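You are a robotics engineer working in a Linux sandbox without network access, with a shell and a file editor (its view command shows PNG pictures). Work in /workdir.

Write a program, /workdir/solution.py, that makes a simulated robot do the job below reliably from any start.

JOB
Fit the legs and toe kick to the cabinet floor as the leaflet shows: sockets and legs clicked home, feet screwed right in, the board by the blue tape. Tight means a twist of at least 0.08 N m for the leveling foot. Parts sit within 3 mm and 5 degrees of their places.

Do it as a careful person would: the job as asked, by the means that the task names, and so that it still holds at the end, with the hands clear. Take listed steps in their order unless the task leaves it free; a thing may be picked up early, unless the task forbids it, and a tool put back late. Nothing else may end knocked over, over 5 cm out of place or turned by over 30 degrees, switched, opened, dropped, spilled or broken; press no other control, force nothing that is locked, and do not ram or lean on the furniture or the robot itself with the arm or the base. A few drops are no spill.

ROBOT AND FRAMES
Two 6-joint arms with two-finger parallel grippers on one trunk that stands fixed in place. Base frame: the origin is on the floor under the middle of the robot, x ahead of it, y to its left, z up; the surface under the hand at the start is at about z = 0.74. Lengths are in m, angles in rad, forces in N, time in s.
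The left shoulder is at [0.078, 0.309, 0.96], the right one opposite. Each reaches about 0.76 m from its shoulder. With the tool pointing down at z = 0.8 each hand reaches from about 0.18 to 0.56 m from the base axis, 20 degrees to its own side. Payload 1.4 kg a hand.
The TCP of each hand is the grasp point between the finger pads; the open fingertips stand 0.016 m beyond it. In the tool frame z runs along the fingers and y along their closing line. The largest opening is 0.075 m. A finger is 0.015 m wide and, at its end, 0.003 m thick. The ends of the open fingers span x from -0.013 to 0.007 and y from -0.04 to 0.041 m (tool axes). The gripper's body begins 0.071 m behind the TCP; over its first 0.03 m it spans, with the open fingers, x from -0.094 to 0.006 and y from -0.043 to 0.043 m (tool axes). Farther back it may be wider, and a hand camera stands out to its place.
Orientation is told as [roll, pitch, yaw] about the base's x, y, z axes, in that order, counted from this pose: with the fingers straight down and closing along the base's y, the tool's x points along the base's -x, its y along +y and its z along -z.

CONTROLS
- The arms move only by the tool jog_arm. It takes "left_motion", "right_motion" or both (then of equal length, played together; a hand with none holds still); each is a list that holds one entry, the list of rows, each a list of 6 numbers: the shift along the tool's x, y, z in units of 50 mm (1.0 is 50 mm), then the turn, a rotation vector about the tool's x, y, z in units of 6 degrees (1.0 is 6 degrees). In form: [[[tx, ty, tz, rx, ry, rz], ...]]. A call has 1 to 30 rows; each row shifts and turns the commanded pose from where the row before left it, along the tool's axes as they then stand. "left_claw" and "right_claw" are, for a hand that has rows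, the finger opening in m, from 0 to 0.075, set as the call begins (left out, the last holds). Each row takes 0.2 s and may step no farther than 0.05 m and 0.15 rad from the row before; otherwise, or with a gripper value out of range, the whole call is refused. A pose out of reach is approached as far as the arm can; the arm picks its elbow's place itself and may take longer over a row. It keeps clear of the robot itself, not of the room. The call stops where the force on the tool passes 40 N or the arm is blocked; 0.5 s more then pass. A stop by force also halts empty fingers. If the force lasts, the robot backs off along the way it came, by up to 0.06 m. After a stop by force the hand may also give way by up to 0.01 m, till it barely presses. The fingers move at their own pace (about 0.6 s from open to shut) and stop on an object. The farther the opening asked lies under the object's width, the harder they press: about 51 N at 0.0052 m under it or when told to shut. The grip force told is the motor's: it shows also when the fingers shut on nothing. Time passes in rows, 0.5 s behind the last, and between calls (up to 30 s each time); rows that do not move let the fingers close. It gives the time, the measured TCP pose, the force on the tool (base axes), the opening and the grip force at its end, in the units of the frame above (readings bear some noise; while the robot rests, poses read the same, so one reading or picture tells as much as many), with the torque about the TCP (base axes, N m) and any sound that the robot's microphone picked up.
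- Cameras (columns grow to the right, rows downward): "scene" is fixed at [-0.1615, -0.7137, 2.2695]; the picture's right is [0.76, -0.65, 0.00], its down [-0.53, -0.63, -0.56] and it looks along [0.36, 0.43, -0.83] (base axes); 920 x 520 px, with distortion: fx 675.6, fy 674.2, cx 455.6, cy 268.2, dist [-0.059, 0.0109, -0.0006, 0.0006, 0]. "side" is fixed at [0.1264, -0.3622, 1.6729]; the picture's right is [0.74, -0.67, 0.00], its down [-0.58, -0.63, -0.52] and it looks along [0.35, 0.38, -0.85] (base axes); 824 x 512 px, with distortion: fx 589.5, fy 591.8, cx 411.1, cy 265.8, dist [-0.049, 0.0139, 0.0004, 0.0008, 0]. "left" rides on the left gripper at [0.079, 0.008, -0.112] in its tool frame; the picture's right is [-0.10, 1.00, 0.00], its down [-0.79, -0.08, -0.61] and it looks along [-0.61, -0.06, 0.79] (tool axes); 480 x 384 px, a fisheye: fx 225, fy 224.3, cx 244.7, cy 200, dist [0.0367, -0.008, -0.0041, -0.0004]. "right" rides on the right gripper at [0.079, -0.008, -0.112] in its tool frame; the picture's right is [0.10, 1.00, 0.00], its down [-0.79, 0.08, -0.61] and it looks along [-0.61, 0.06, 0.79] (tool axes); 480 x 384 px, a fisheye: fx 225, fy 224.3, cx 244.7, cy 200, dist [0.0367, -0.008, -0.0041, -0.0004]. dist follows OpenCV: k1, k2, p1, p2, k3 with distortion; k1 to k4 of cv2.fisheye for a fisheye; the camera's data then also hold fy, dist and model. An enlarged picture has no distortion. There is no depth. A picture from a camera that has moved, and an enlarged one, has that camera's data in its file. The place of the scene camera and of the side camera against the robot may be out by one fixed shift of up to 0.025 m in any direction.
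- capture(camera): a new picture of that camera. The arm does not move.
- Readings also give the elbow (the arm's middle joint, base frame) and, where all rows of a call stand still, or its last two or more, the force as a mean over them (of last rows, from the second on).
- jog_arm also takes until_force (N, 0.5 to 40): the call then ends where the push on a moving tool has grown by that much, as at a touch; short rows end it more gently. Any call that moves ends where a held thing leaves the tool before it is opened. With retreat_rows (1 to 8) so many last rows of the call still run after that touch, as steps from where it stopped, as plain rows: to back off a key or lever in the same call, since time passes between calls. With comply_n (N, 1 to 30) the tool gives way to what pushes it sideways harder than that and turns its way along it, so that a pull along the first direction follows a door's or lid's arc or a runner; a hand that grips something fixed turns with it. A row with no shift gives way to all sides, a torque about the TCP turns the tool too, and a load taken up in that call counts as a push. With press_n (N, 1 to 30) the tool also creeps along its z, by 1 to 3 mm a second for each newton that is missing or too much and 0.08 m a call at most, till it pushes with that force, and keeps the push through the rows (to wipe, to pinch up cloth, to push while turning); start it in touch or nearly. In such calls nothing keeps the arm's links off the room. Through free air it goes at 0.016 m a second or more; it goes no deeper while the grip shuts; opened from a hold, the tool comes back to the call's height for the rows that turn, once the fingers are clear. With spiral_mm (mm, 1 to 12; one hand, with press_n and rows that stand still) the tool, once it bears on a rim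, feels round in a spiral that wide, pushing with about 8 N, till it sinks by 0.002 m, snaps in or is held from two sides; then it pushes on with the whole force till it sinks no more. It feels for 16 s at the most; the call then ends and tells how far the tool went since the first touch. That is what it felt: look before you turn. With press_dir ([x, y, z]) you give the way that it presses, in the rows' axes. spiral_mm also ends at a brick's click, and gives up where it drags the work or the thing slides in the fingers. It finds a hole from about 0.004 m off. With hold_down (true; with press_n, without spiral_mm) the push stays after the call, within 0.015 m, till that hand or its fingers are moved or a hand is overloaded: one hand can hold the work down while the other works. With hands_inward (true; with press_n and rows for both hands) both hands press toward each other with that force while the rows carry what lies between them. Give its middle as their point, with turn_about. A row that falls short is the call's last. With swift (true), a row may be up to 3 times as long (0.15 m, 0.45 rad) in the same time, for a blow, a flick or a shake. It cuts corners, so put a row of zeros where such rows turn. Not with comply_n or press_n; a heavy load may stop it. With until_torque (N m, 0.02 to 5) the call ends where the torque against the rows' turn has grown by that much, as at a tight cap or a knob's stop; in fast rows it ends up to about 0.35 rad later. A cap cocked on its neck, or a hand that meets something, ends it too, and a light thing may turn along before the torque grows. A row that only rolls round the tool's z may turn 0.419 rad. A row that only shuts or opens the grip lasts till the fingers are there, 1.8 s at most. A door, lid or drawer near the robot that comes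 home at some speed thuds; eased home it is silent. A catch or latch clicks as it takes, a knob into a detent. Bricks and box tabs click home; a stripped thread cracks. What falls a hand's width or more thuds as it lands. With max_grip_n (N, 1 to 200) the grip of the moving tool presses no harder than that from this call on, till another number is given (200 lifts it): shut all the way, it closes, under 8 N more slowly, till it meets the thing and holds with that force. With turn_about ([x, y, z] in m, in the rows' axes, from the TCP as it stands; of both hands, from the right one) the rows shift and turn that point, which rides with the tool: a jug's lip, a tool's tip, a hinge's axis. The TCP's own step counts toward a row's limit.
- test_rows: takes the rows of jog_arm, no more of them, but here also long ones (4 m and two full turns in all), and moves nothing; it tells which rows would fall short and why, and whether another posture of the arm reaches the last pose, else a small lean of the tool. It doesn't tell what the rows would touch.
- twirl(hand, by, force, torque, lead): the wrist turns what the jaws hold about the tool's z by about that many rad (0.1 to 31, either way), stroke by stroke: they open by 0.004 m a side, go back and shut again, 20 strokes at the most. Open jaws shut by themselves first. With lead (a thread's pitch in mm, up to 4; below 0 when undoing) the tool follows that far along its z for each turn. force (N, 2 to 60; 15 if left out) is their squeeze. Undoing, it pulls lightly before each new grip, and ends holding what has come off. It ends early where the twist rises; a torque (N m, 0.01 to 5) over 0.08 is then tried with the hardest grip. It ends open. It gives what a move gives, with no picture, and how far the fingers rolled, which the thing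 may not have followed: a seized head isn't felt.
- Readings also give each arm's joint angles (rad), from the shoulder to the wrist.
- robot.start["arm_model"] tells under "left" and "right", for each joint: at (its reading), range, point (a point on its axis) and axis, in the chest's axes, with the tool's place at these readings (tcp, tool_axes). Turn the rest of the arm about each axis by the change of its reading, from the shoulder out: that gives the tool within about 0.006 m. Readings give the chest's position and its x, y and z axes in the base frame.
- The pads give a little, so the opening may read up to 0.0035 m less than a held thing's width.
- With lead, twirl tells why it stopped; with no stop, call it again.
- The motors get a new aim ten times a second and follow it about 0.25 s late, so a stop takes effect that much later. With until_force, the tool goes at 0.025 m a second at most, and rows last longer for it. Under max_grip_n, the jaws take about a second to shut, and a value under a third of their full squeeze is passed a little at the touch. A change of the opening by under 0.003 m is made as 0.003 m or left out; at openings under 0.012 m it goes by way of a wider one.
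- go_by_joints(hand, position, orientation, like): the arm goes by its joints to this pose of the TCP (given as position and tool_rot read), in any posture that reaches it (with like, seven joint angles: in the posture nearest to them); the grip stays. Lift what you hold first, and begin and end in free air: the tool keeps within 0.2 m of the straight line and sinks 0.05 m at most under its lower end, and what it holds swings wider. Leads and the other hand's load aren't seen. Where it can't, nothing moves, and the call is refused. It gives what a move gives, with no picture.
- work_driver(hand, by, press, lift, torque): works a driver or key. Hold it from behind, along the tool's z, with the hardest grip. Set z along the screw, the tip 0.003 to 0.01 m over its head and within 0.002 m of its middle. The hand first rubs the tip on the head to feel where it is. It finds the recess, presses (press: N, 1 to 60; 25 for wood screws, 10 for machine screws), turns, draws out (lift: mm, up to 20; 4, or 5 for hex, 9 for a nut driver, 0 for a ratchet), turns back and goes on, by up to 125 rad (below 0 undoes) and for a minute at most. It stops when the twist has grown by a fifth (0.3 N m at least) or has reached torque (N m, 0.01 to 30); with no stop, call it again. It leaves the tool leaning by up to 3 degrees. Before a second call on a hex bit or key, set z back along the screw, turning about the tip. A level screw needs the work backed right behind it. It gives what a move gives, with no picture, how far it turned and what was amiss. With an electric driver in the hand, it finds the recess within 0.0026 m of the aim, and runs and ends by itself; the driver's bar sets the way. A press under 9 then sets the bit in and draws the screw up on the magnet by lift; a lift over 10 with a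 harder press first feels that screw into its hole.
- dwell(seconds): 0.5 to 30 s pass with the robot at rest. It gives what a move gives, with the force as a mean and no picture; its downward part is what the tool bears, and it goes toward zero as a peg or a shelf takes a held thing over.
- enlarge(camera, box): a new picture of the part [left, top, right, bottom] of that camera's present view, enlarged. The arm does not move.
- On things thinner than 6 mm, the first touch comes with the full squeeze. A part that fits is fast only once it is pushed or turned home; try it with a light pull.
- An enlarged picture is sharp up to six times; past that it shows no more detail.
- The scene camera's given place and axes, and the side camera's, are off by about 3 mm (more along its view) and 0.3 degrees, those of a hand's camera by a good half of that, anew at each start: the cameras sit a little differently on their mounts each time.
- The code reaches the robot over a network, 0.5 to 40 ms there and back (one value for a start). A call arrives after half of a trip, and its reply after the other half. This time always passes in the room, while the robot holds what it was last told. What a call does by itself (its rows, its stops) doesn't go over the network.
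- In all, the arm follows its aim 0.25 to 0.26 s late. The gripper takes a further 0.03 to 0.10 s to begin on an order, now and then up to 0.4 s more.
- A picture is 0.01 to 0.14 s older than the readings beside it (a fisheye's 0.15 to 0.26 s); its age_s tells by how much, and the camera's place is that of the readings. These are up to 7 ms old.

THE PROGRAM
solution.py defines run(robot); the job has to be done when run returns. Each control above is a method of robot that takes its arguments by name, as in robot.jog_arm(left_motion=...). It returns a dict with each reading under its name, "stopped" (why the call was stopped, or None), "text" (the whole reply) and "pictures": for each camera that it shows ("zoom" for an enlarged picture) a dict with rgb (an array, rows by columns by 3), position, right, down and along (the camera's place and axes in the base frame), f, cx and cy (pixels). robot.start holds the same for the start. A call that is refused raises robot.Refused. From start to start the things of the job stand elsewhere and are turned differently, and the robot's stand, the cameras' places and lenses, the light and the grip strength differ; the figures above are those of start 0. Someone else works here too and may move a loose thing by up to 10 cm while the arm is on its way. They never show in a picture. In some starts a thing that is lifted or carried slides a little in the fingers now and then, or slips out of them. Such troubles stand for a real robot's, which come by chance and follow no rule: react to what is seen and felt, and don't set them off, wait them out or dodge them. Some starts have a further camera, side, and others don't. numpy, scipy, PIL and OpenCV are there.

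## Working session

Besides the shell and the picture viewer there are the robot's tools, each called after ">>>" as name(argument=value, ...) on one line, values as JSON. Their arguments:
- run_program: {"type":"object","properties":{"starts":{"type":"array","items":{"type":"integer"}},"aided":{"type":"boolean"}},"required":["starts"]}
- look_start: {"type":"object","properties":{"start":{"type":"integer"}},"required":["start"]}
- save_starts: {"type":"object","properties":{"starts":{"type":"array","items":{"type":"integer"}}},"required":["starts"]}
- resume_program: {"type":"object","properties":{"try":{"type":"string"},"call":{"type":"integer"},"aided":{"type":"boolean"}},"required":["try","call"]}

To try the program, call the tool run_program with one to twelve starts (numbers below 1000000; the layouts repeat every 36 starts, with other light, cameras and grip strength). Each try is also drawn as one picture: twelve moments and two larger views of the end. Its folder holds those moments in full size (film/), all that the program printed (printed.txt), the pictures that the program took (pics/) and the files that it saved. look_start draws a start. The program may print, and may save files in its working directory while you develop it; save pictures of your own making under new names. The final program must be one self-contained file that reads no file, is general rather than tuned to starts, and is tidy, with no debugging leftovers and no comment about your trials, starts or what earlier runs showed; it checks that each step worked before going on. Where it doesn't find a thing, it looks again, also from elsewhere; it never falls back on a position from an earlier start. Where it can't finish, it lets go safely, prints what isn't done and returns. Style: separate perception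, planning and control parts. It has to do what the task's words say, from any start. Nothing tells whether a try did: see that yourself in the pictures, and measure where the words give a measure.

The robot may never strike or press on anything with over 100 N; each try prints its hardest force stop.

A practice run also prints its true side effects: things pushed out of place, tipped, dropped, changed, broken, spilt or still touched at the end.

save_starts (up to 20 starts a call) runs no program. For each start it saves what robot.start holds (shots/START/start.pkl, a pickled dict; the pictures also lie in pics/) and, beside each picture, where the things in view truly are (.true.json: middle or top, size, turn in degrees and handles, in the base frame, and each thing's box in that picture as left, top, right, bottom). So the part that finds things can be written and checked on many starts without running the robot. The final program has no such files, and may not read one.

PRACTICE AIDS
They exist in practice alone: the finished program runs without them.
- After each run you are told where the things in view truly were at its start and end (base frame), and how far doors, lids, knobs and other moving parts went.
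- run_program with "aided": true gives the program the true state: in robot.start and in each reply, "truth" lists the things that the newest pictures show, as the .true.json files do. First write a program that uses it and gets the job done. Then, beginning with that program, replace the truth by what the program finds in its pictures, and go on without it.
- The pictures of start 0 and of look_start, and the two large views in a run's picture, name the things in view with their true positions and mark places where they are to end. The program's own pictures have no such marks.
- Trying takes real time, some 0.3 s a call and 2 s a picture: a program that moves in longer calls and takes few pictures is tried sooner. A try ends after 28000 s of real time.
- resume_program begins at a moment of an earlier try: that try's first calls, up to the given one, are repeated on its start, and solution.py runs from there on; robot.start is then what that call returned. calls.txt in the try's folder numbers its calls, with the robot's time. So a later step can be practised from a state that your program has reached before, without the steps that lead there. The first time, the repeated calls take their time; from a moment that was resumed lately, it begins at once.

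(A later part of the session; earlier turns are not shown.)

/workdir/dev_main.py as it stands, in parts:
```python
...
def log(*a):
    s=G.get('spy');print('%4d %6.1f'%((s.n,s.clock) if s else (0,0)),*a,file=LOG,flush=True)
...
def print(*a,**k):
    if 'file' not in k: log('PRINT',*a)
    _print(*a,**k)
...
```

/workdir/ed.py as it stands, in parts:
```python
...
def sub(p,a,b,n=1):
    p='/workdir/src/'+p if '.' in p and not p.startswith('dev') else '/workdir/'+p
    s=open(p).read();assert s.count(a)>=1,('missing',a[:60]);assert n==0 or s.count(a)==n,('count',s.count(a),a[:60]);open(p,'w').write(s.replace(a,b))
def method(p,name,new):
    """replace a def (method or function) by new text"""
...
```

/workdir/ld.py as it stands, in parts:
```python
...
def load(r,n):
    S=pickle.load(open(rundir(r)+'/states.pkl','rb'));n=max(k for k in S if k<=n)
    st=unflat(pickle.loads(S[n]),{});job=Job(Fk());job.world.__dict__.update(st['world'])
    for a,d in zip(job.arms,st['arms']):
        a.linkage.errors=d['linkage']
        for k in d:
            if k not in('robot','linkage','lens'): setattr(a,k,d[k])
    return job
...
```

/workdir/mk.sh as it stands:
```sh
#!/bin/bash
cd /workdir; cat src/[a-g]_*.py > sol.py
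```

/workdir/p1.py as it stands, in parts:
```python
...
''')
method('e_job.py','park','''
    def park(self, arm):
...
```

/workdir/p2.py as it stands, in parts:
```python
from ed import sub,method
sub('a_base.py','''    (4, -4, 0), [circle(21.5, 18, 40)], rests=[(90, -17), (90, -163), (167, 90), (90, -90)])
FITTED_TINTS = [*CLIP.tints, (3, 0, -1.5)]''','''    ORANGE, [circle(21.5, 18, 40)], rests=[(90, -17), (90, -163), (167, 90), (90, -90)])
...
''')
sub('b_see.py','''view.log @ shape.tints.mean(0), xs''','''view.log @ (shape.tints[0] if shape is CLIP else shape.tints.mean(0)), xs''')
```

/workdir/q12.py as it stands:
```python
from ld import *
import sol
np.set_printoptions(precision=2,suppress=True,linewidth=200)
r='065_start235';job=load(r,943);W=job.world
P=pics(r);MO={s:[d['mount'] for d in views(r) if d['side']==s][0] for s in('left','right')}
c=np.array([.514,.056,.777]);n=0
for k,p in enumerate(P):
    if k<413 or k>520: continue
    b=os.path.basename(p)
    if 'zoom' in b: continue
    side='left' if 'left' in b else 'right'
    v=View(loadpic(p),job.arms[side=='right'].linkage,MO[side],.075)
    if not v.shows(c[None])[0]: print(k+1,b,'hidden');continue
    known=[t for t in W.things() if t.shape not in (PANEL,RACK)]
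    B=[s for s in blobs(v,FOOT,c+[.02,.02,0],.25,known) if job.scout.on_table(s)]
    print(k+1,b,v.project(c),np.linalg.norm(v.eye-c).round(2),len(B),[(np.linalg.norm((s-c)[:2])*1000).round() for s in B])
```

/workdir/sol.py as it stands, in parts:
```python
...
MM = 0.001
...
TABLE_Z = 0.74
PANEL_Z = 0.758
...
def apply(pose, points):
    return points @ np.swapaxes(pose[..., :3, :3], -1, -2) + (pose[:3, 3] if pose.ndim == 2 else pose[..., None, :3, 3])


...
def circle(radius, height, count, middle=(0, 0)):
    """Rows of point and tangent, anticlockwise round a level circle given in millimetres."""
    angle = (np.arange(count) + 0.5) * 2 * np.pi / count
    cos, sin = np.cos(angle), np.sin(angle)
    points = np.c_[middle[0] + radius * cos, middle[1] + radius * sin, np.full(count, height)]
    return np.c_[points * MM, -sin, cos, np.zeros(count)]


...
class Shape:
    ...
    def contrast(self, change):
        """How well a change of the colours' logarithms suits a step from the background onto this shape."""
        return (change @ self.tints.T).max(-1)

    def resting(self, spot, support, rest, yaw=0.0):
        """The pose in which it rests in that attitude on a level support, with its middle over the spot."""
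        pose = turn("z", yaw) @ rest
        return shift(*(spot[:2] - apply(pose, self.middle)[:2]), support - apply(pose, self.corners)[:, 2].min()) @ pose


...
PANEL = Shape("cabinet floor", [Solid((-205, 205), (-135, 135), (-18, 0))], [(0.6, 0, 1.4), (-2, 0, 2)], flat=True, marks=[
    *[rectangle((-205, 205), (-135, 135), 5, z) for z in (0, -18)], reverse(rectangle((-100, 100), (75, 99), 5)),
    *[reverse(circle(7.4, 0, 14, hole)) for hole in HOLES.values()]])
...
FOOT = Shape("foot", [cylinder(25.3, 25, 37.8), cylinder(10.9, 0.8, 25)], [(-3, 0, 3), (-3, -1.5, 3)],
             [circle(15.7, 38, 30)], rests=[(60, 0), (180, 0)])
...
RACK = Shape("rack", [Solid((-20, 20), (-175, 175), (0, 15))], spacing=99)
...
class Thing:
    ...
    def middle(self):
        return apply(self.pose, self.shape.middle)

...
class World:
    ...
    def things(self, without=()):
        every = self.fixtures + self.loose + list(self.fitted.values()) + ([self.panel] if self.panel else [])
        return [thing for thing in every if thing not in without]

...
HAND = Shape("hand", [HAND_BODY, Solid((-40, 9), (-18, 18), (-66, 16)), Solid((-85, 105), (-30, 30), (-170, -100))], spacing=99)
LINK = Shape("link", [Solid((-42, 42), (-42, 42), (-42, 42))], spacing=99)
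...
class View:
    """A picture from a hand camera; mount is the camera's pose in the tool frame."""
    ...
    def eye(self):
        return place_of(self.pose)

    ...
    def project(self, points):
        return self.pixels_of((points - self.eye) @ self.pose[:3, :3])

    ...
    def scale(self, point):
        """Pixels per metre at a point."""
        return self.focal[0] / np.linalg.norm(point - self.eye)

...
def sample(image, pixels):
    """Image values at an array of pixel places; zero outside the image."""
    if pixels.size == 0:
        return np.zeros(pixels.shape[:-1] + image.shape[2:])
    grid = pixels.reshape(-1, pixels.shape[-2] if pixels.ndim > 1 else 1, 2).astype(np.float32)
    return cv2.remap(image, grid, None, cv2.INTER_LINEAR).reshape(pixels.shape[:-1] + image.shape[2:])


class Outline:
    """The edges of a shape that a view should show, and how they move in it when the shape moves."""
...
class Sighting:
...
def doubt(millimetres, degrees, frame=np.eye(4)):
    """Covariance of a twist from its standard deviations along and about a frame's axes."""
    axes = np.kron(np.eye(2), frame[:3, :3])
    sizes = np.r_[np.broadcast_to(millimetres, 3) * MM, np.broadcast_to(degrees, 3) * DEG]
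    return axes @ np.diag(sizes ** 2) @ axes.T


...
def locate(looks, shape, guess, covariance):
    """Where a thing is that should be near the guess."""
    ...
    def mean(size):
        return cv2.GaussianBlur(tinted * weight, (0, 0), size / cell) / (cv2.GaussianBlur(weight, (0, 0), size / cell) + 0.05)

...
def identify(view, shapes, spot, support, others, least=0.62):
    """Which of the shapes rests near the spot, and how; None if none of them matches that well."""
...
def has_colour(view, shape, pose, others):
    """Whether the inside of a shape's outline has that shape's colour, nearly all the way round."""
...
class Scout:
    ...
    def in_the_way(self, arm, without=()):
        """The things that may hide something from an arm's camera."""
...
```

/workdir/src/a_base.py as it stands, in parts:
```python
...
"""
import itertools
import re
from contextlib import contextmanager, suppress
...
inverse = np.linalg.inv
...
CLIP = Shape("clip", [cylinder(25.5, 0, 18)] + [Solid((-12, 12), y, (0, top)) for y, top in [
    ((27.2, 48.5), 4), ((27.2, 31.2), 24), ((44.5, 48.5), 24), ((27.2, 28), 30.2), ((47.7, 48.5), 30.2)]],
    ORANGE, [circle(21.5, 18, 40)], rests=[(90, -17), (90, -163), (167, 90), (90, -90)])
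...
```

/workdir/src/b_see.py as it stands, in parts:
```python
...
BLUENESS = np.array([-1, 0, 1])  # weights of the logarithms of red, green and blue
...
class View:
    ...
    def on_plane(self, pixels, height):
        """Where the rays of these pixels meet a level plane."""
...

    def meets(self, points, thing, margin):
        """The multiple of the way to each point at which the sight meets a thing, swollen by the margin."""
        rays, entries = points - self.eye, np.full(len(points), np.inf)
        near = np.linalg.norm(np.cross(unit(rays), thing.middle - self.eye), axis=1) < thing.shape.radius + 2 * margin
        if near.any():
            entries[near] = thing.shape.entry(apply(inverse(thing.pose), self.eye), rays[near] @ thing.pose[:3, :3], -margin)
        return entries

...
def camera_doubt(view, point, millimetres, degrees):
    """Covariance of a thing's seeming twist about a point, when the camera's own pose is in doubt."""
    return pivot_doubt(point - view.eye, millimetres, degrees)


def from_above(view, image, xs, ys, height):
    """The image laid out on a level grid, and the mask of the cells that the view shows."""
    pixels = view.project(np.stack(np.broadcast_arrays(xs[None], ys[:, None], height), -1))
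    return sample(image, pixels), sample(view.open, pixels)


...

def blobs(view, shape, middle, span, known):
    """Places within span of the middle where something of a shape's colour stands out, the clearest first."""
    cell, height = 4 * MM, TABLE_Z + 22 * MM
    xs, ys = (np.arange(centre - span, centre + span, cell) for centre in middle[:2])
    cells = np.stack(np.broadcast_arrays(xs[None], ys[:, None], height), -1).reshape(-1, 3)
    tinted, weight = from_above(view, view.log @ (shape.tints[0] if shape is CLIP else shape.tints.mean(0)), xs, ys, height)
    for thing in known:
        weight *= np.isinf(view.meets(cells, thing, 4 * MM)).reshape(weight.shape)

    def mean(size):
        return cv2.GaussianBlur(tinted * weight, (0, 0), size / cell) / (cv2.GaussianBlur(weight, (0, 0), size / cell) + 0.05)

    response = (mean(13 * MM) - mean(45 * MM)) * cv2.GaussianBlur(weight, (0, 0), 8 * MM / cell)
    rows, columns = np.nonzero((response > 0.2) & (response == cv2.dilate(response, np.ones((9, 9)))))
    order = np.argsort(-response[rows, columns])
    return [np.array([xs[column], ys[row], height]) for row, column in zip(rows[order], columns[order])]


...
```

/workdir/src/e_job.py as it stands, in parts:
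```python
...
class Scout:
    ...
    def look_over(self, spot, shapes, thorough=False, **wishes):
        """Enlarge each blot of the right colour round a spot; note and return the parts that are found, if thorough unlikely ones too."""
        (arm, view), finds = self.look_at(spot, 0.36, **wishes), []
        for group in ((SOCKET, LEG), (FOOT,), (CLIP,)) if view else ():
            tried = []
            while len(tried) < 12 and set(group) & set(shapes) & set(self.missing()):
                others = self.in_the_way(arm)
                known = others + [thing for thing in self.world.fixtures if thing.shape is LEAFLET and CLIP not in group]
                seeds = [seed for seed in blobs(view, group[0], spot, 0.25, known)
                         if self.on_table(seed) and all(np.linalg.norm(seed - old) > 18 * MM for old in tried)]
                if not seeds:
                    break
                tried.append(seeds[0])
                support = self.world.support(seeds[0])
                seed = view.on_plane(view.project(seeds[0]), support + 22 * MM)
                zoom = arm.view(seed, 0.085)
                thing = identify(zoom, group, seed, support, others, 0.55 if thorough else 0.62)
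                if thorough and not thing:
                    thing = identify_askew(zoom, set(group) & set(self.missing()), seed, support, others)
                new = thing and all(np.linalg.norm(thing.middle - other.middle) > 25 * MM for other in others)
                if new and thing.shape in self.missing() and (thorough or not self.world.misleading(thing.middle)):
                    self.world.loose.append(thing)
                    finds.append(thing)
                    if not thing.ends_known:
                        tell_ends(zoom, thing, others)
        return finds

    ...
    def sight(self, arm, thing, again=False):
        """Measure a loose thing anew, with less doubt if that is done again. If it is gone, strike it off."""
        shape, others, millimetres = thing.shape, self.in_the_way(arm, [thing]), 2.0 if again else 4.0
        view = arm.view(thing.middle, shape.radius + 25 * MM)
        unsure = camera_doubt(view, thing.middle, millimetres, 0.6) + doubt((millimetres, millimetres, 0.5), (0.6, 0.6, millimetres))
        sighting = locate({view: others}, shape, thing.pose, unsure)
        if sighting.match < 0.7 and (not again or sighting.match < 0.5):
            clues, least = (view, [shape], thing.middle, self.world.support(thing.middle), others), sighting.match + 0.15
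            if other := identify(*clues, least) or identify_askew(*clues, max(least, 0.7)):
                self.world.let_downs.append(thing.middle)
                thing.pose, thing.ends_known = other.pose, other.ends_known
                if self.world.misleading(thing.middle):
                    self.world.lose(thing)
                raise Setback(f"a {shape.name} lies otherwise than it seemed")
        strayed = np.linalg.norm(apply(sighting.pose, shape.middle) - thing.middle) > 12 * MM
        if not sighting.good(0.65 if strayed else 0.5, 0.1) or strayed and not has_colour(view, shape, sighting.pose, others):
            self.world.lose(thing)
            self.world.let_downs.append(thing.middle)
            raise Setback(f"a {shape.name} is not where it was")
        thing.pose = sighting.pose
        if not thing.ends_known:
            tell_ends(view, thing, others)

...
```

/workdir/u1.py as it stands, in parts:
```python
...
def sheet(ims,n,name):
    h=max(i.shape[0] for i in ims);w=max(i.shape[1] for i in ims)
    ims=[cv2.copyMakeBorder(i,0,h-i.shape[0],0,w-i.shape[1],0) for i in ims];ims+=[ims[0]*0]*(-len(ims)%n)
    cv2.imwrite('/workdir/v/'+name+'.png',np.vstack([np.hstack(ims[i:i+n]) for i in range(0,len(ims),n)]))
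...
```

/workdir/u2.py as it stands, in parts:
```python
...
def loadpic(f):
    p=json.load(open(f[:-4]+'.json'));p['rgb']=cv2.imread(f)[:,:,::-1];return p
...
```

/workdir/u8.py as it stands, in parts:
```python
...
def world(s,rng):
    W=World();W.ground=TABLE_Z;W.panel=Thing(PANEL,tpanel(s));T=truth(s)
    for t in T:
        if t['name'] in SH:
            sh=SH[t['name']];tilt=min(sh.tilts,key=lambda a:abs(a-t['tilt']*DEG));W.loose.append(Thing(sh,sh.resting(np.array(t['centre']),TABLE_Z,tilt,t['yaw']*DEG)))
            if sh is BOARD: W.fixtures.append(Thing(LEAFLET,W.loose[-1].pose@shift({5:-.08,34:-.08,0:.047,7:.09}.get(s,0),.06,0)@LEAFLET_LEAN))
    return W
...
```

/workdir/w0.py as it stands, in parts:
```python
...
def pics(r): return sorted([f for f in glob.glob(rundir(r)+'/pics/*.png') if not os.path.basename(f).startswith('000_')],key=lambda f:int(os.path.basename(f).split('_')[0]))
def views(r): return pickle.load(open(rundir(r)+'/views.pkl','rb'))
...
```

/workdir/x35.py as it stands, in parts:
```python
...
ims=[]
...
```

View /workdir/v/a.png

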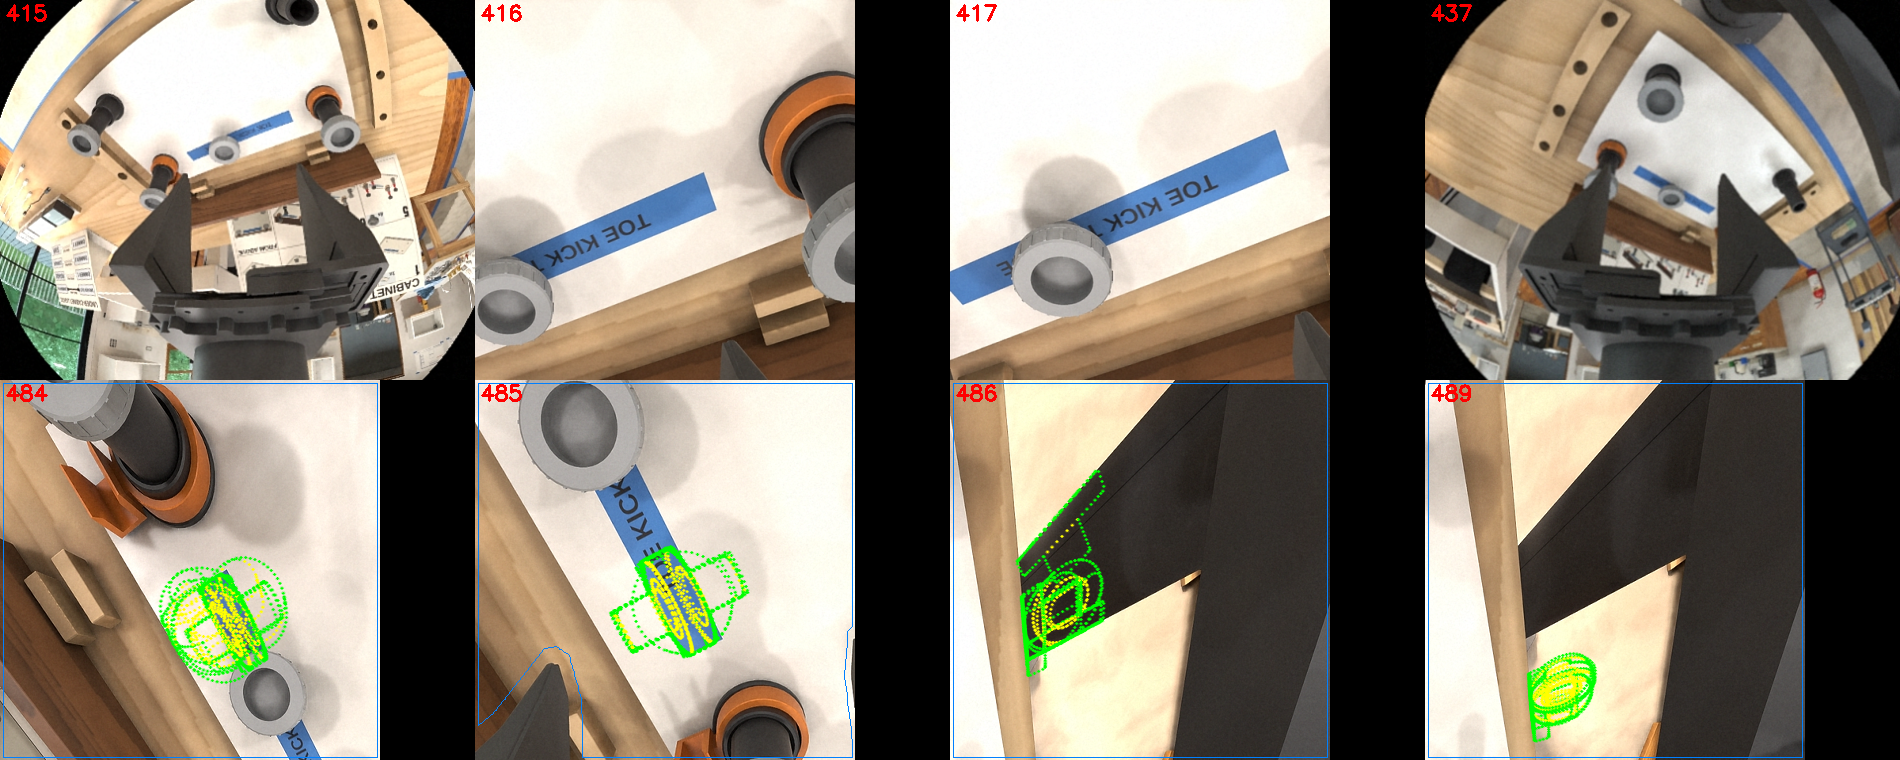

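```bash
cd /workdir; cat > q13.py <<'E'
from ld import *
import sol,time
np.set_printoptions(precision=2,suppress=True,linewidth=200)
r='065_start235';job=load(r,943);W=job.world
P=pics(r);MO={s:[d['mount'] for d in views(r) if d['side']==s][0] for s in('left','right')}
c=np.array([.514,.056,.780]);n=0;side=None;rng=np.random.default_rng(0)
for k,p in enumerate(P):
    if k<413 or k>540: continue
    b=os.path.basename(p)
    if 'zoom' not in b: side='left' if 'left' in b else 'right';continue
    v=View(loadpic(p),job.arms[side=='right'].linkage,MO[side],.075)
    if np.abs(v.project(c)-v.size/2).max()>v.size[0]/2-25*MM*v.scale(c): continue
    others=job.scout.in_the_way(job.arms[side=='right'])
    others=[t for t in others if t.shape not in(HAND,LINK)]
    g=FOOT.resting(c,PANEL_Z,np.eye(4));s=locate({v:others},FOOT,g,doubt(4,1))
    o=Outline(v,FOOT,s.pose,others)
    pixels, across = o.pixels[o.border], o.normals[o.border] * 2 * MM * v.scale(c)
    ch = sample(v.log, pixels - across) - sample(v.log, pixels + across)
    out=[]
    for i in range(3):
        t=identify(v,(FOOT,),c+np.r_[rng.normal(0,.007,2),0],PANEL_Z,others);out.append(t and (t.middle*1000).round().tolist())
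    print(k+1,side,'m%.2f d%.2f v%.2f'%(s.match,s.detail,s.in_view),apply(s.pose,FOOT.middle)*1000,has_colour(v,FOOT,s.pose,others),np.percentile(FOOT.contrast(ch),[10,25,50]),np.median(ch.mean(1)).round(2),out)
E
OMP_NUM_THREADS=1 python q13.py
```

```text
417 left m0.63 d0.63 v1.00 [514.73  57.98 778.35] False [-2.15 -1.05  0.5 ] -0.0 [None, None, None]
418 left m0.66 d0.66 v1.00 [514.66  58.18 778.65] False [-2.16 -1.23  0.54] 0.05 [None, None, None]
425 left m0.70 d0.70 v0.54 [515.08  58.08 776.98] True [-1.95  0.51  0.67] 0.15 [None, None, None]
433 left m0.61 d0.61 v1.00 [514.95  59.45 777.95] False [-2.11  0.14  0.4 ] -0.21 [None, None, None]
434 left m0.60 d0.60 v1.00 [515.02  59.35 777.75] False [-2.15  0.18  0.5 ] -0.22 [None, None, None]
435 left m0.59 d0.59 v1.00 [515.01  59.33 777.78] False [-2.1   0.17  0.5 ] -0.22 [None, None, None]
438 right m0.69 d0.69 v1.00 [513.19  56.28 777.87] False [-2.15 -1.27  0.59] -0.14 [None, None, None]
448 right m0.71 d0.71 v0.84 [513.11  55.88 776.97] False [-1.51  0.12  0.4 ] -0.2 [None, None, None]
449 right m0.62 d0.62 v1.00 [513.11  55.88 776.95] False [-2.15 -0.24  0.49] -0.22 [None, None, None]
455 left m0.57 d0.57 v0.79 [513.29  58.24 774.36] False [-1.85 -0.9   0.76] 0.03 [None, None, None]
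464 left m0.67 d0.67 v1.00 [513.16  59.05 775.57] False [-1.43  0.04  0.35] -0.22 [None, None, None]
482 right m0.74 d0.74 v1.00 [513.32  52.33 772.52] False [-0.95 -0.26  0.54] -0.3 [None, None, None]
484 left m0.59 d0.59 v1.00 [512.23  58.45 779.48] False [-2.24 -1.4   0.24] -0.05 [None, None, None]
492 left m0.61 d0.61 v0.86 [512.98  55.56 778.42] False [-2.15 -1.89  0.49] -0.22 [None, None, None]
494 left m0.61 d0.61 v0.86 [513.11  55.77 778.6 ] False [-2.15 -1.97  0.36] -0.15 [None, None, None]
503 left m0.26 d0.26 v1.00 [514.75  58.48 776.6 ] False [-1.63 -0.29  0.13] -0.01 [None, None, None]
504 left m0.67 d0.67 v1.00 [515.    60.14 778.35] False [-2.06 -1.6   0.46] -0.22 [None, None, None]
505 left m0.71 d0.71 v1.00 [515.08  59.87 778.2 ] False [-1.9  -1.33  0.46] -0.23 [None, None, None]
507 right m0.69 d0.69 v1.00 [512.92  55.89 777.08] False [-2.29 -1.65  0.61] 0.0 [None, None, None]
512 right m0.64 d0.64 v1.00 [513.48  56.59 777.98] False [-2.26 -1.83  0.61] -0.01 [None, None, None]
517 right m0.73 d0.73 v1.00 [513.96  56.23 777.73] False [-1.72 -1.09  0.46] -0.11 [None, None, None]
518 right m0.63 d0.63 v1.00 [513.87  56.12 777.94] False [-2.18 -1.14  0.53] -0.13 [None, None, None]
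521 left m0.61 d0.61 v0.76 [512.62  58.07 774.76] False [-1.67  0.2   0.68] -0.22 [None, None, [511.0, 60.0, 777.0]]
539 right m0.62 d0.59 v1.00 [508.84  54.25 772.47] False [-1.87 -1.06  0.69] -0.32 [None, None, None]
```

```bash
cd /workdir; cat ed.py; diff -rq src src_bak19; cat > p3.py <<'E'
from ed import sub,method
sub('a_base.py','import itertools\n','import copy\nimport itertools\n')
sub('b_see.py','''    def meets(self, points, thing, margin):''','''    def suited_to(self, shape):
        """The view in which to look for a shape: for a foot, the blue tape is painted as white as what lies round it."""
        blue = np.uint8(cv2.blur(self.log @ BLUENESS, (3, 3)) > 0.5)
        tape, around = (cv2.dilate(blue, np.ones((size, size))) > 0 for size in (3, 15))
        if shape is not FOOT or (around == tape).all():
            return self
        view = copy.copy(self)
        view.rgb = np.where(tape[..., None], np.percentile(self.rgb[around & ~tape], 75, axis=0), self.rgb).astype(np.float32)
        view.log = np.log(view.rgb + 10)
        return view

    def meets(self, points, thing, margin):''')
sub('b_see.py','''def blobs(view, shape, middle, span, known):
    """Places within span of the middle where something of a shape's colour stands out, the clearest first."""
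''','''def blobs(view, shape, middle, span, known, panel):
    """Places within span of the middle where a shape's colour stands out, or anything on the white panel; the clearest first."""
''')
sub('b_see.py','''    tinted, weight = from_above(view, view.log @ (shape.tints[0] if shape is CLIP else shape.tints.mean(0)), xs, ys, height)
    for thing in known:
        weight *= np.isinf(view.meets(cells, thing, 4 * MM)).reshape(weight.shape)

    def mean(size):
        return cv2.GaussianBlur(tinted * weight, (0, 0), size / cell) / (cv2.GaussianBlur(weight, (0, 0), size / cell) + 0.05)

    response = (mean(13 * MM) - mean(45 * MM)) * cv2.GaussianBlur(weight, (0, 0), 8 * MM / cell)
''','''    log, shown = from_above(view, view.log, xs, ys, height)
    for thing in known:
        shown *= np.isinf(view.meets(cells, thing, 4 * MM)).reshape(shown.shape)

    def standing_out(tinted, weight):
        close, wide = (cv2.GaussianBlur(tinted * weight, (0, 0), size / cell) / (cv2.GaussianBlur(weight, (0, 0), size / cell) + 0.05)
                       for size in (13 * MM, 45 * MM))
        return (close - wide) * cv2.GaussianBlur(weight, (0, 0), 8 * MM / cell)

    response = standing_out(log @ (shape.tints[0] if shape is CLIP else shape.tints.mean(0)), shown)
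    if shape is FOOT:
        x, y, _ = np.abs(apply(inverse(panel.pose), view.on_plane(view.project(cells), PANEL_Z))).T
        white = shown * ((x < 197 * MM) & (y < 127 * MM)).reshape(shown.shape)
        response = np.maximum(response, standing_out(-2 * (log[..., 0] - log[..., 0].max()), white))
''')
sub('e_job.py','''blobs(view, group[0], spot, 0.25, known)''','''blobs(view.suited_to(group[0]), group[0], spot, 0.25, known, self.world.panel)''')
sub('e_job.py','''                zoom = arm.view(seed, 0.085)
''','''                zoom = arm.view(seed, 0.085).suited_to(group[0])
''')
sub('e_job.py','''        view = arm.view(thing.middle, shape.radius + 25 * MM)
        unsure = camera_doubt(view, thing.middle, millimetres''','''        view = arm.view(thing.middle, shape.radius + 25 * MM).suited_to(shape)
        unsure = camera_doubt(view, thing.middle, millimetres''')
E
python p3.py; ./mk.sh; sed -i 's/blobs(v,FOOT,c+\[.02,.02,0\],.25,known)/blobs(v.suited_to(FOOT),FOOT,c+[.02,.02,0],.25,known,W.panel)/; s/(np.linalg.norm((s-c)\[:2\])\*1000).round()/int(np.linalg.norm((s-c)[:2])*1000)/' q12.py; sed -i 's/MO\[side\],.075)$/MO[side],.075).suited_to(FOOT)/' q13.py; export OMP_NUM_THREADS=1; python q12.py & python q13.py > v/q13.txt; wait; cat v/q13.txt
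```

```text
import re
def sub(p,a,b,n=1):
    p='/workdir/src/'+p if '.' in p and not p.startswith('dev') else '/workdir/'+p
    s=open(p).read();assert s.count(a)>=1,('missing',a[:60]);assert n==0 or s.count(a)==n,('count',s.count(a),a[:60]);open(p,'w').write(s.replace(a,b))
def method(p,name,new):
    """replace a def (method or function) by new text"""
    p='/workdir/src/'+p;L=open(p).read().split('\n')
    idx=[i for i,l in enumerate(L) if re.match(r'\s*def %s\('%name,l)];assert len(idx)==1,(name,idx)
    i=idx[0];ind=len(L[i])-len(L[i].lstrip());j=i+1
    while j<len(L) and (not L[j].strip() or len(L[j])-len(L[j].lstrip())>ind): j+=1
    while not L[j-1].strip(): j-=1
    while L[i-1].strip().startswith('@'): i-=1
    if not new.strip(): j+=1
    L[i:j]=new.strip('\n').split('\n') if new.strip() else [];open(p,'w').write('\n'.join(L))
414 1005_left.png [257.15 152.64] 0.46 4 [31, 255, 219, 205]
415 1007_left.png [226.03 147.15] 0.38 4 [29, 78, 215, 252]
423 1016_left.png hidden
432 1026_left.png [131.73  92.33] 0.35 3 [31, 210, 113]
437 1033_right.png [248.51 194.92] 0.43 5 [34, 251, 171, 224, 171]
447 1044_right.png [314.81  51.2 ] 0.32 3 [28, 147, 171]
452 1052_left.png [ 55.73 144.77] 0.51 5 [42, 6, 229, 210, 280]
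461 1062_left.png hidden
470 1073_right.png [394.87 187.86] 0.53 5 [37, 6, 254, 210, 147]
479 1083_right.png [446.27 100.1 ] 0.45 4 [40, 6, 175, 149]
483 1089_left.png [201.55  91.55] 0.3 5 [6, 68, 78, 112, 115]
491 1099_left.png [288.08 204.08] 0.43 5 [31, 207, 277, 246, 205]
502 1111_left.png [140.96  61.95] 0.32 3 [29, 89, 108]
506 1117_right.png [276.98 189.48] 0.43 3 [29, 251, 169]
516 1129_right.png [327.26  76.01] 0.31 2 [31, 151]
519 1134_left.png [ 70.57 175.18] 0.53 4 [40, 6, 233, 280]
417 left m0.72 d0.72 v1.00 [514.56  58.03 778.5 ] True [0.21 0.5  0.6 ] -0.24 [[515.0, 58.0, 778.0], [515.0, 58.0, 779.0], [515.0, 58.0, 779.0]]
418 left m0.75 d0.75 v1.00 [514.57  58.2  778.71] True [0.22 0.54 0.63] -0.25 [[515.0, 58.0, 779.0], [515.0, 58.0, 779.0], [515.0, 58.0, 779.0]]
425 left m0.76 d0.76 v0.54 [515.1   58.08 776.94] True [0.54 0.64 1.01] -0.25 [None, None, None]
433 left m0.67 d0.67 v1.00 [515.05  59.31 777.74] True [0.28 0.34 0.43] -0.29 [[515.0, 60.0, 778.0], [515.0, 60.0, 778.0], [515.0, 60.0, 778.0]]
434 left m0.66 d0.66 v1.00 [515.06  59.29 777.67] True [0.25 0.47 0.54] -0.29 [[515.0, 60.0, 778.0], [515.0, 60.0, 778.0], [515.0, 60.0, 778.0]]
435 left m0.67 d0.67 v1.00 [515.07  59.22 777.67] True [0.23 0.47 0.53] -0.25 [[515.0, 60.0, 778.0], [515.0, 60.0, 778.0], [515.0, 60.0, 778.0]]
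438 right m0.77 d0.77 v1.00 [513.1   56.29 777.92] True [0.55 0.59 0.75] -0.3 [[513.0, 56.0, 778.0], [513.0, 56.0, 778.0], [513.0, 56.0, 778.0]]
448 right m0.80 d0.80 v0.84 [513.07  55.85 777.04] True [0.15 0.37 0.51] -0.21 [[513.0, 56.0, 777.0], [513.0, 56.0, 777.0], [513.0, 56.0, 777.0]]
449 right m0.78 d0.78 v1.00 [513.1   55.91 777.  ] True [0.32 0.48 0.6 ] -0.29 [[513.0, 56.0, 777.0], [513.0, 56.0, 777.0], [513.0, 56.0, 777.0]]
455 left m0.60 d0.60 v0.78 [512.87  58.47 774.68] True [0.42 0.65 0.95] -0.31 [[511.0, 61.0, 777.0], [511.0, 61.0, 777.0], [511.0, 61.0, 777.0]]
464 left m0.71 d0.71 v1.00 [513.29  58.84 775.37] False [0.09 0.19 0.58] -0.31 [None, None, None]
482 right m0.79 d0.79 v1.00 [513.44  52.54 772.28] True [0.02 0.4  0.57] -0.31 [[513.0, 50.0, 774.0], [512.0, 50.0, 774.0], [513.0, 50.0, 774.0]]
484 left m0.73 d0.73 v1.00 [512.23  58.48 779.47] False [0.17 0.24 0.37] -0.14 [None, None, [512.0, 58.0, 779.0]]
492 left m0.77 d0.77 v0.86 [512.91  55.55 778.45] True [0.32 0.56 0.6 ] -0.31 [[513.0, 55.0, 778.0], [513.0, 55.0, 778.0], [513.0, 55.0, 778.0]]
494 left m0.75 d0.75 v0.86 [513.11  55.74 778.55] True [0.23 0.52 0.56] -0.25 [[513.0, 55.0, 778.0], [513.0, 55.0, 778.0], [513.0, 55.0, 778.0]]
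503 left m0.70 d0.70 v1.00 [514.99  60.29 778.33] True [0.21 0.52 0.58] -0.29 [[515.0, 60.0, 779.0], [515.0, 60.0, 778.0], [515.0, 60.0, 779.0]]
504 left m0.74 d0.74 v1.00 [515.03  60.11 778.29] True [0.16 0.4  0.49] -0.25 [[515.0, 60.0, 779.0], [515.0, 60.0, 778.0], [515.0, 60.0, 778.0]]
505 left m0.82 d0.82 v1.00 [515.11  59.74 778.12] True [0.16 0.45 0.51] -0.27 [[515.0, 60.0, 779.0], [515.0, 60.0, 779.0], [515.0, 60.0, 778.0]]
507 right m0.84 d0.84 v1.00 [512.95  55.97 777.04] True [0.53 0.6  0.78] -0.27 [[512.0, 56.0, 778.0], [512.0, 56.0, 778.0], [512.0, 56.0, 778.0]]
512 right m0.79 d0.79 v1.00 [513.45  56.64 777.99] True [0.5  0.62 0.77] -0.28 [[513.0, 57.0, 778.0], [514.0, 57.0, 778.0], [513.0, 57.0, 778.0]]
517 right m0.88 d0.88 v1.00 [513.95  56.32 777.71] True [0.35 0.48 0.61] -0.25 [[514.0, 56.0, 778.0], [514.0, 56.0, 778.0], [514.0, 56.0, 778.0]]
518 right m0.73 d0.73 v1.00 [513.92  56.22 777.85] True [0.37 0.53 0.6 ] -0.27 [[514.0, 56.0, 778.0], [514.0, 56.0, 778.0], [514.0, 56.0, 778.0]]
521 left m0.68 d0.66 v0.76 [512.53  58.06 774.76] True [0.4  0.64 0.82] -0.35 [[511.0, 60.0, 777.0], [511.0, 60.0, 777.0], [511.0, 60.0, 777.0]]
539 right m0.69 d0.64 v1.00 [508.68  54.07 772.65] True [0.53 0.63 0.72] -0.36 [[508.0, 52.0, 774.0], [508.0, 52.0, 774.0], [508.0, 52.0, 774.0]]
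```

```bash
cd /workdir; cat > p3.py <<'E'
from ed import sub,method
method('b_see.py','blobs','''
def blobs(view, shape, middle, span, known, panel):
    """Places within span of the middle where something of a shape's colour stands out, the clearest first."""
    cell, height = 4 * MM, TABLE_Z + 22 * MM
    xs, ys = (np.arange(centre - span, centre + span, cell) for centre in middle[:2])
    cells = np.stack(np.broadcast_arrays(xs[None], ys[:, None], height), -1).reshape(-1, 3)
    log, shown = from_above(view, view.log, xs, ys, height)
    for thing in known:
        shown *= np.isinf(view.meets(cells, thing, 4 * MM)).reshape(shown.shape)

    def peaks(tinted, weight):
        close, wide = (cv2.GaussianBlur(tinted * weight, (0, 0), size / cell) / (cv2.GaussianBlur(weight, (0, 0), size / cell) + 0.05)
                       for size in (13 * MM, 45 * MM))
        response = (close - wide) * cv2.GaussianBlur(weight, (0, 0), 8 * MM / cell)
        tops = (response > 0.2) & (response == cv2.dilate(response, np.ones((9, 9))))
        return list(zip(response[tops], cells[tops.ravel()]))

    found = peaks(log @ (shape.tints[0] if shape is CLIP else shape.tints.mean(0)), shown)
    if shape is FOOT:  # on the white panel it stands out by its darkness alone
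        x, y, _ = np.abs(apply(inverse(panel.pose), view.on_plane(view.project(cells), PANEL_Z))).T
        found += peaks(2 * (log[..., 0].max() - log[..., 0]), shown * ((x < 197 * MM) & (y < 127 * MM)).reshape(shown.shape))
    return [spot for _, spot in sorted(found, key=lambda peak: -peak[0])]
''')
E
python p3.py; ./mk.sh; export OMP_NUM_THREADS=1; python q12.py; for s in 231 238 230; do echo == $s; grep -n -E "leave_board|stand_board|gauge_left|square_clips|inspect_board|right_board|PRINT" runs/065_start$s/log.txt | tail -42 | sed -E 's/ +/ /g' | cut -c1-130 | grep -v -E "(gauge_left_board|inspect_board) [a-z]" ; done
```

```text
414 1005_left.png [257.15 152.64] 0.46 5 [31, 34, 255, 219, 205]
415 1007_left.png [226.03 147.15] 0.38 5 [29, 29, 78, 215, 252]
423 1016_left.png hidden
432 1026_left.png [131.73  92.33] 0.35 4 [31, 34, 210, 113]
437 1033_right.png [248.51 194.92] 0.43 6 [34, 34, 251, 171, 224, 171]
447 1044_right.png [314.81  51.2 ] 0.32 4 [28, 28, 147, 171]
452 1052_left.png [ 55.73 144.77] 0.51 6 [42, 6, 42, 229, 210, 280]
461 1062_left.png hidden
470 1073_right.png [394.87 187.86] 0.53 6 [37, 6, 34, 254, 210, 147]
479 1083_right.png [446.27 100.1 ] 0.45 6 [40, 6, 40, 175, 149, 168]
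483 1089_left.png [201.55  91.55] 0.3 6 [6, 11, 68, 78, 112, 115]
491 1099_left.png [288.08 204.08] 0.43 6 [31, 31, 207, 277, 246, 205]
502 1111_left.png [140.96  61.95] 0.32 4 [29, 26, 89, 108]
506 1117_right.png [276.98 189.48] 0.43 4 [29, 29, 251, 169]
516 1129_right.png [327.26  76.01] 0.31 3 [31, 31, 151]
519 1134_left.png [ 70.57 175.18] 0.53 5 [40, 40, 6, 233, 280]
== 231
341: 392 584.3 PRINT Setback: a leg is not where it was.
366: 467 701.6 PRINT Setback: a leg is not where it was.
1172:1303 2009.3 PRINT Setback: the hand has strayed from the foot.
1307:1434 2227.9 gauge_left_board > [4.3 3.3 -0.9][-5.2 0.1 -0.0]
1319:1446 2245.6 gauge_left_board > [3.3 3.2 -0.8][-5.0 0.1 0.0]
1331:1458 2263.1 gauge_left_board > [2.8 3.9 -0.8][-5.3 0.1 -0.0]
1343:1470 2280.4 gauge_left_board > [2.8 3.4 -0.8][-5.2 0.1 -0.0]
1355:1482 2297.9 gauge_left_board > [2.5 3.2 -0.7][-4.8 0.1 -0.0]
1363:1493 2320.8 gauge_left_board > [2.4 4.2 -1.2][-5.4 -0.0 -0.0]
1364:1493 2320.8 square_clips
1382:1525 2391.2 gauge_left_board > [2.2 1.6 -0.4][-0.9 0.0 0.0]
1385:1531 2404.0 PRINT Done: the sockets, clips, legs, feet and the board are fitted.
== 238
1137:1190 1881.8 gauge_left_board > [0.0 4.8 -0.8][-6.9 0.0 -0.1]
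1145:1201 1905.3 gauge_left_board > [-0.1 4.9 -1.4][-6.7 -0.0 -0.1]
1146:1201 1905.3 square_clips
1164:1235 1977.9 gauge_left_board > [-1.1 6.5 -1.4][-9.0 -0.1 -0.0]
1165:1235 1977.9 square_clips
1183:1269 2049.8 gauge_left_board > [-1.2 4.7 -1.5][-6.2 -0.0 -0.0]
1184:1269 2049.8 square_clips
1202:1303 2121.7 gauge_left_board > [-1.3 3.9 -1.1][-4.8 -0.0 -0.1]
1203:1303 2121.7 PRINT Setback: the board leans in its clips.
1226:1326 2156.7 gauge_left_board > [-1.4 3.9 -1.1][-4.8 -0.0 -0.1]
1227:1326 2156.7 square_clips
1245:1360 2229.1 gauge_left_board > [-1.4 2.9 -0.9][-3.1 0.0 -0.1]
1246:1360 2229.1 square_clips
1264:1394 2300.9 gauge_left_board > [-1.2 3.7 -0.8][-4.5 0.1 -0.1]
1265:1394 2300.9 square_clips
1283:1428 2374.3 gauge_left_board > [-1.8 2.1 -0.7][-1.6 0.0 -0.1]
1327:1478 2445.7 gauge_left_board > [1.2 5.1 -0.8][-7.1 0.1 -0.1]
1335:1489 2469.1 gauge_left_board > [1.2 5.2 -1.4][-6.9 -0.0 -0.0]
1336:1489 2469.1 square_clips
1354:1523 2542.3 gauge_left_board > [1.2 3.0 -0.9][-3.2 0.1 -0.1]
1355:1523 2542.3 square_clips
1373:1557 2614.7 gauge_left_board > [1.4 3.1 -0.9][-3.3 0.1 -0.1]
1374:1557 2614.7 square_clips
1392:1591 2687.4 gauge_left_board > [1.0 2.4 -0.7][-1.9 0.1 -0.2]
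1395:1597 2701.1 PRINT Done: the sockets, clips, legs, feet and the board are fitted.
== 230
1143:1153 1735.0 gauge_left_board > [0.4 3.3 -0.8][-5.2 0.1 -0.1]
1151:1164 1757.5 gauge_left_board > [-3.3 3.5 -1.3][-4.9 -0.0 -0.0]
1152:1164 1757.5 square_clips
1170:1198 1833.7 gauge_left_board > [-3.0 2.0 -0.9][-2.0 0.0 -0.0]
1171:1198 1833.7 PRINT Setback: the board stands off its place.
1194:1221 1871.5 gauge_left_board > [-3.0 2.0 -0.9][-2.0 0.0 -0.0]
1230:1265 1942.2 gauge_left_board > [1.0 3.8 -1.0][-4.7 0.1 -0.1]
1238:1276 1964.4 gauge_left_board > [-2.5 3.4 -1.3][-4.7 -0.0 -0.0]
1239:1276 1964.4 square_clips
1257:1310 2040.8 gauge_left_board > [-2.1 1.3 -0.7][-0.8 -0.0 -0.0]
1260:1316 2056.2 PRINT Done: the sockets, clips, legs, feet and the board are fitted.
```

```bash
cd /workdir; cat > q14.py <<'E'
from ld import *
r='065_start235';job=load(r,943);W=job.world
P=pics(r);MO={s:[d['mount'] for d in views(r) if d['side']==s][0] for s in('left','right')}
c=np.array([.514,.056,.777]);ims=[]
for k in (415,432,437,447,491,506):
    p=P[k-1];side='left' if 'left' in os.path.basename(p) else 'right'
    v=View(loadpic(p),job.arms[side=='right'].linkage,MO[side],.075).suited_to(FOOT)
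    known=[t for t in W.things() if t.shape not in (PANEL,RACK)]
    B=blobs(v,FOOT,c+[.02,.02,0],.25,known,W.panel)
    q=v.project(c);x,y=(q-50).astype(int).clip(0);im=cv2.resize(np.uint8(v.rgb[y:y+100,x:x+100,::-1]),None,fx=3,fy=3)
    for i,s in enumerate(B[:4]): cv2.circle(im,tuple(int(a) for a in (v.project(s)-[x,y])*3),4,(0,0,255),-1)
    ims.append(im)
sheet(ims,6,'a')
E
OMP_NUM_THREADS=1 python q14.py
```

```text
(no output)
```

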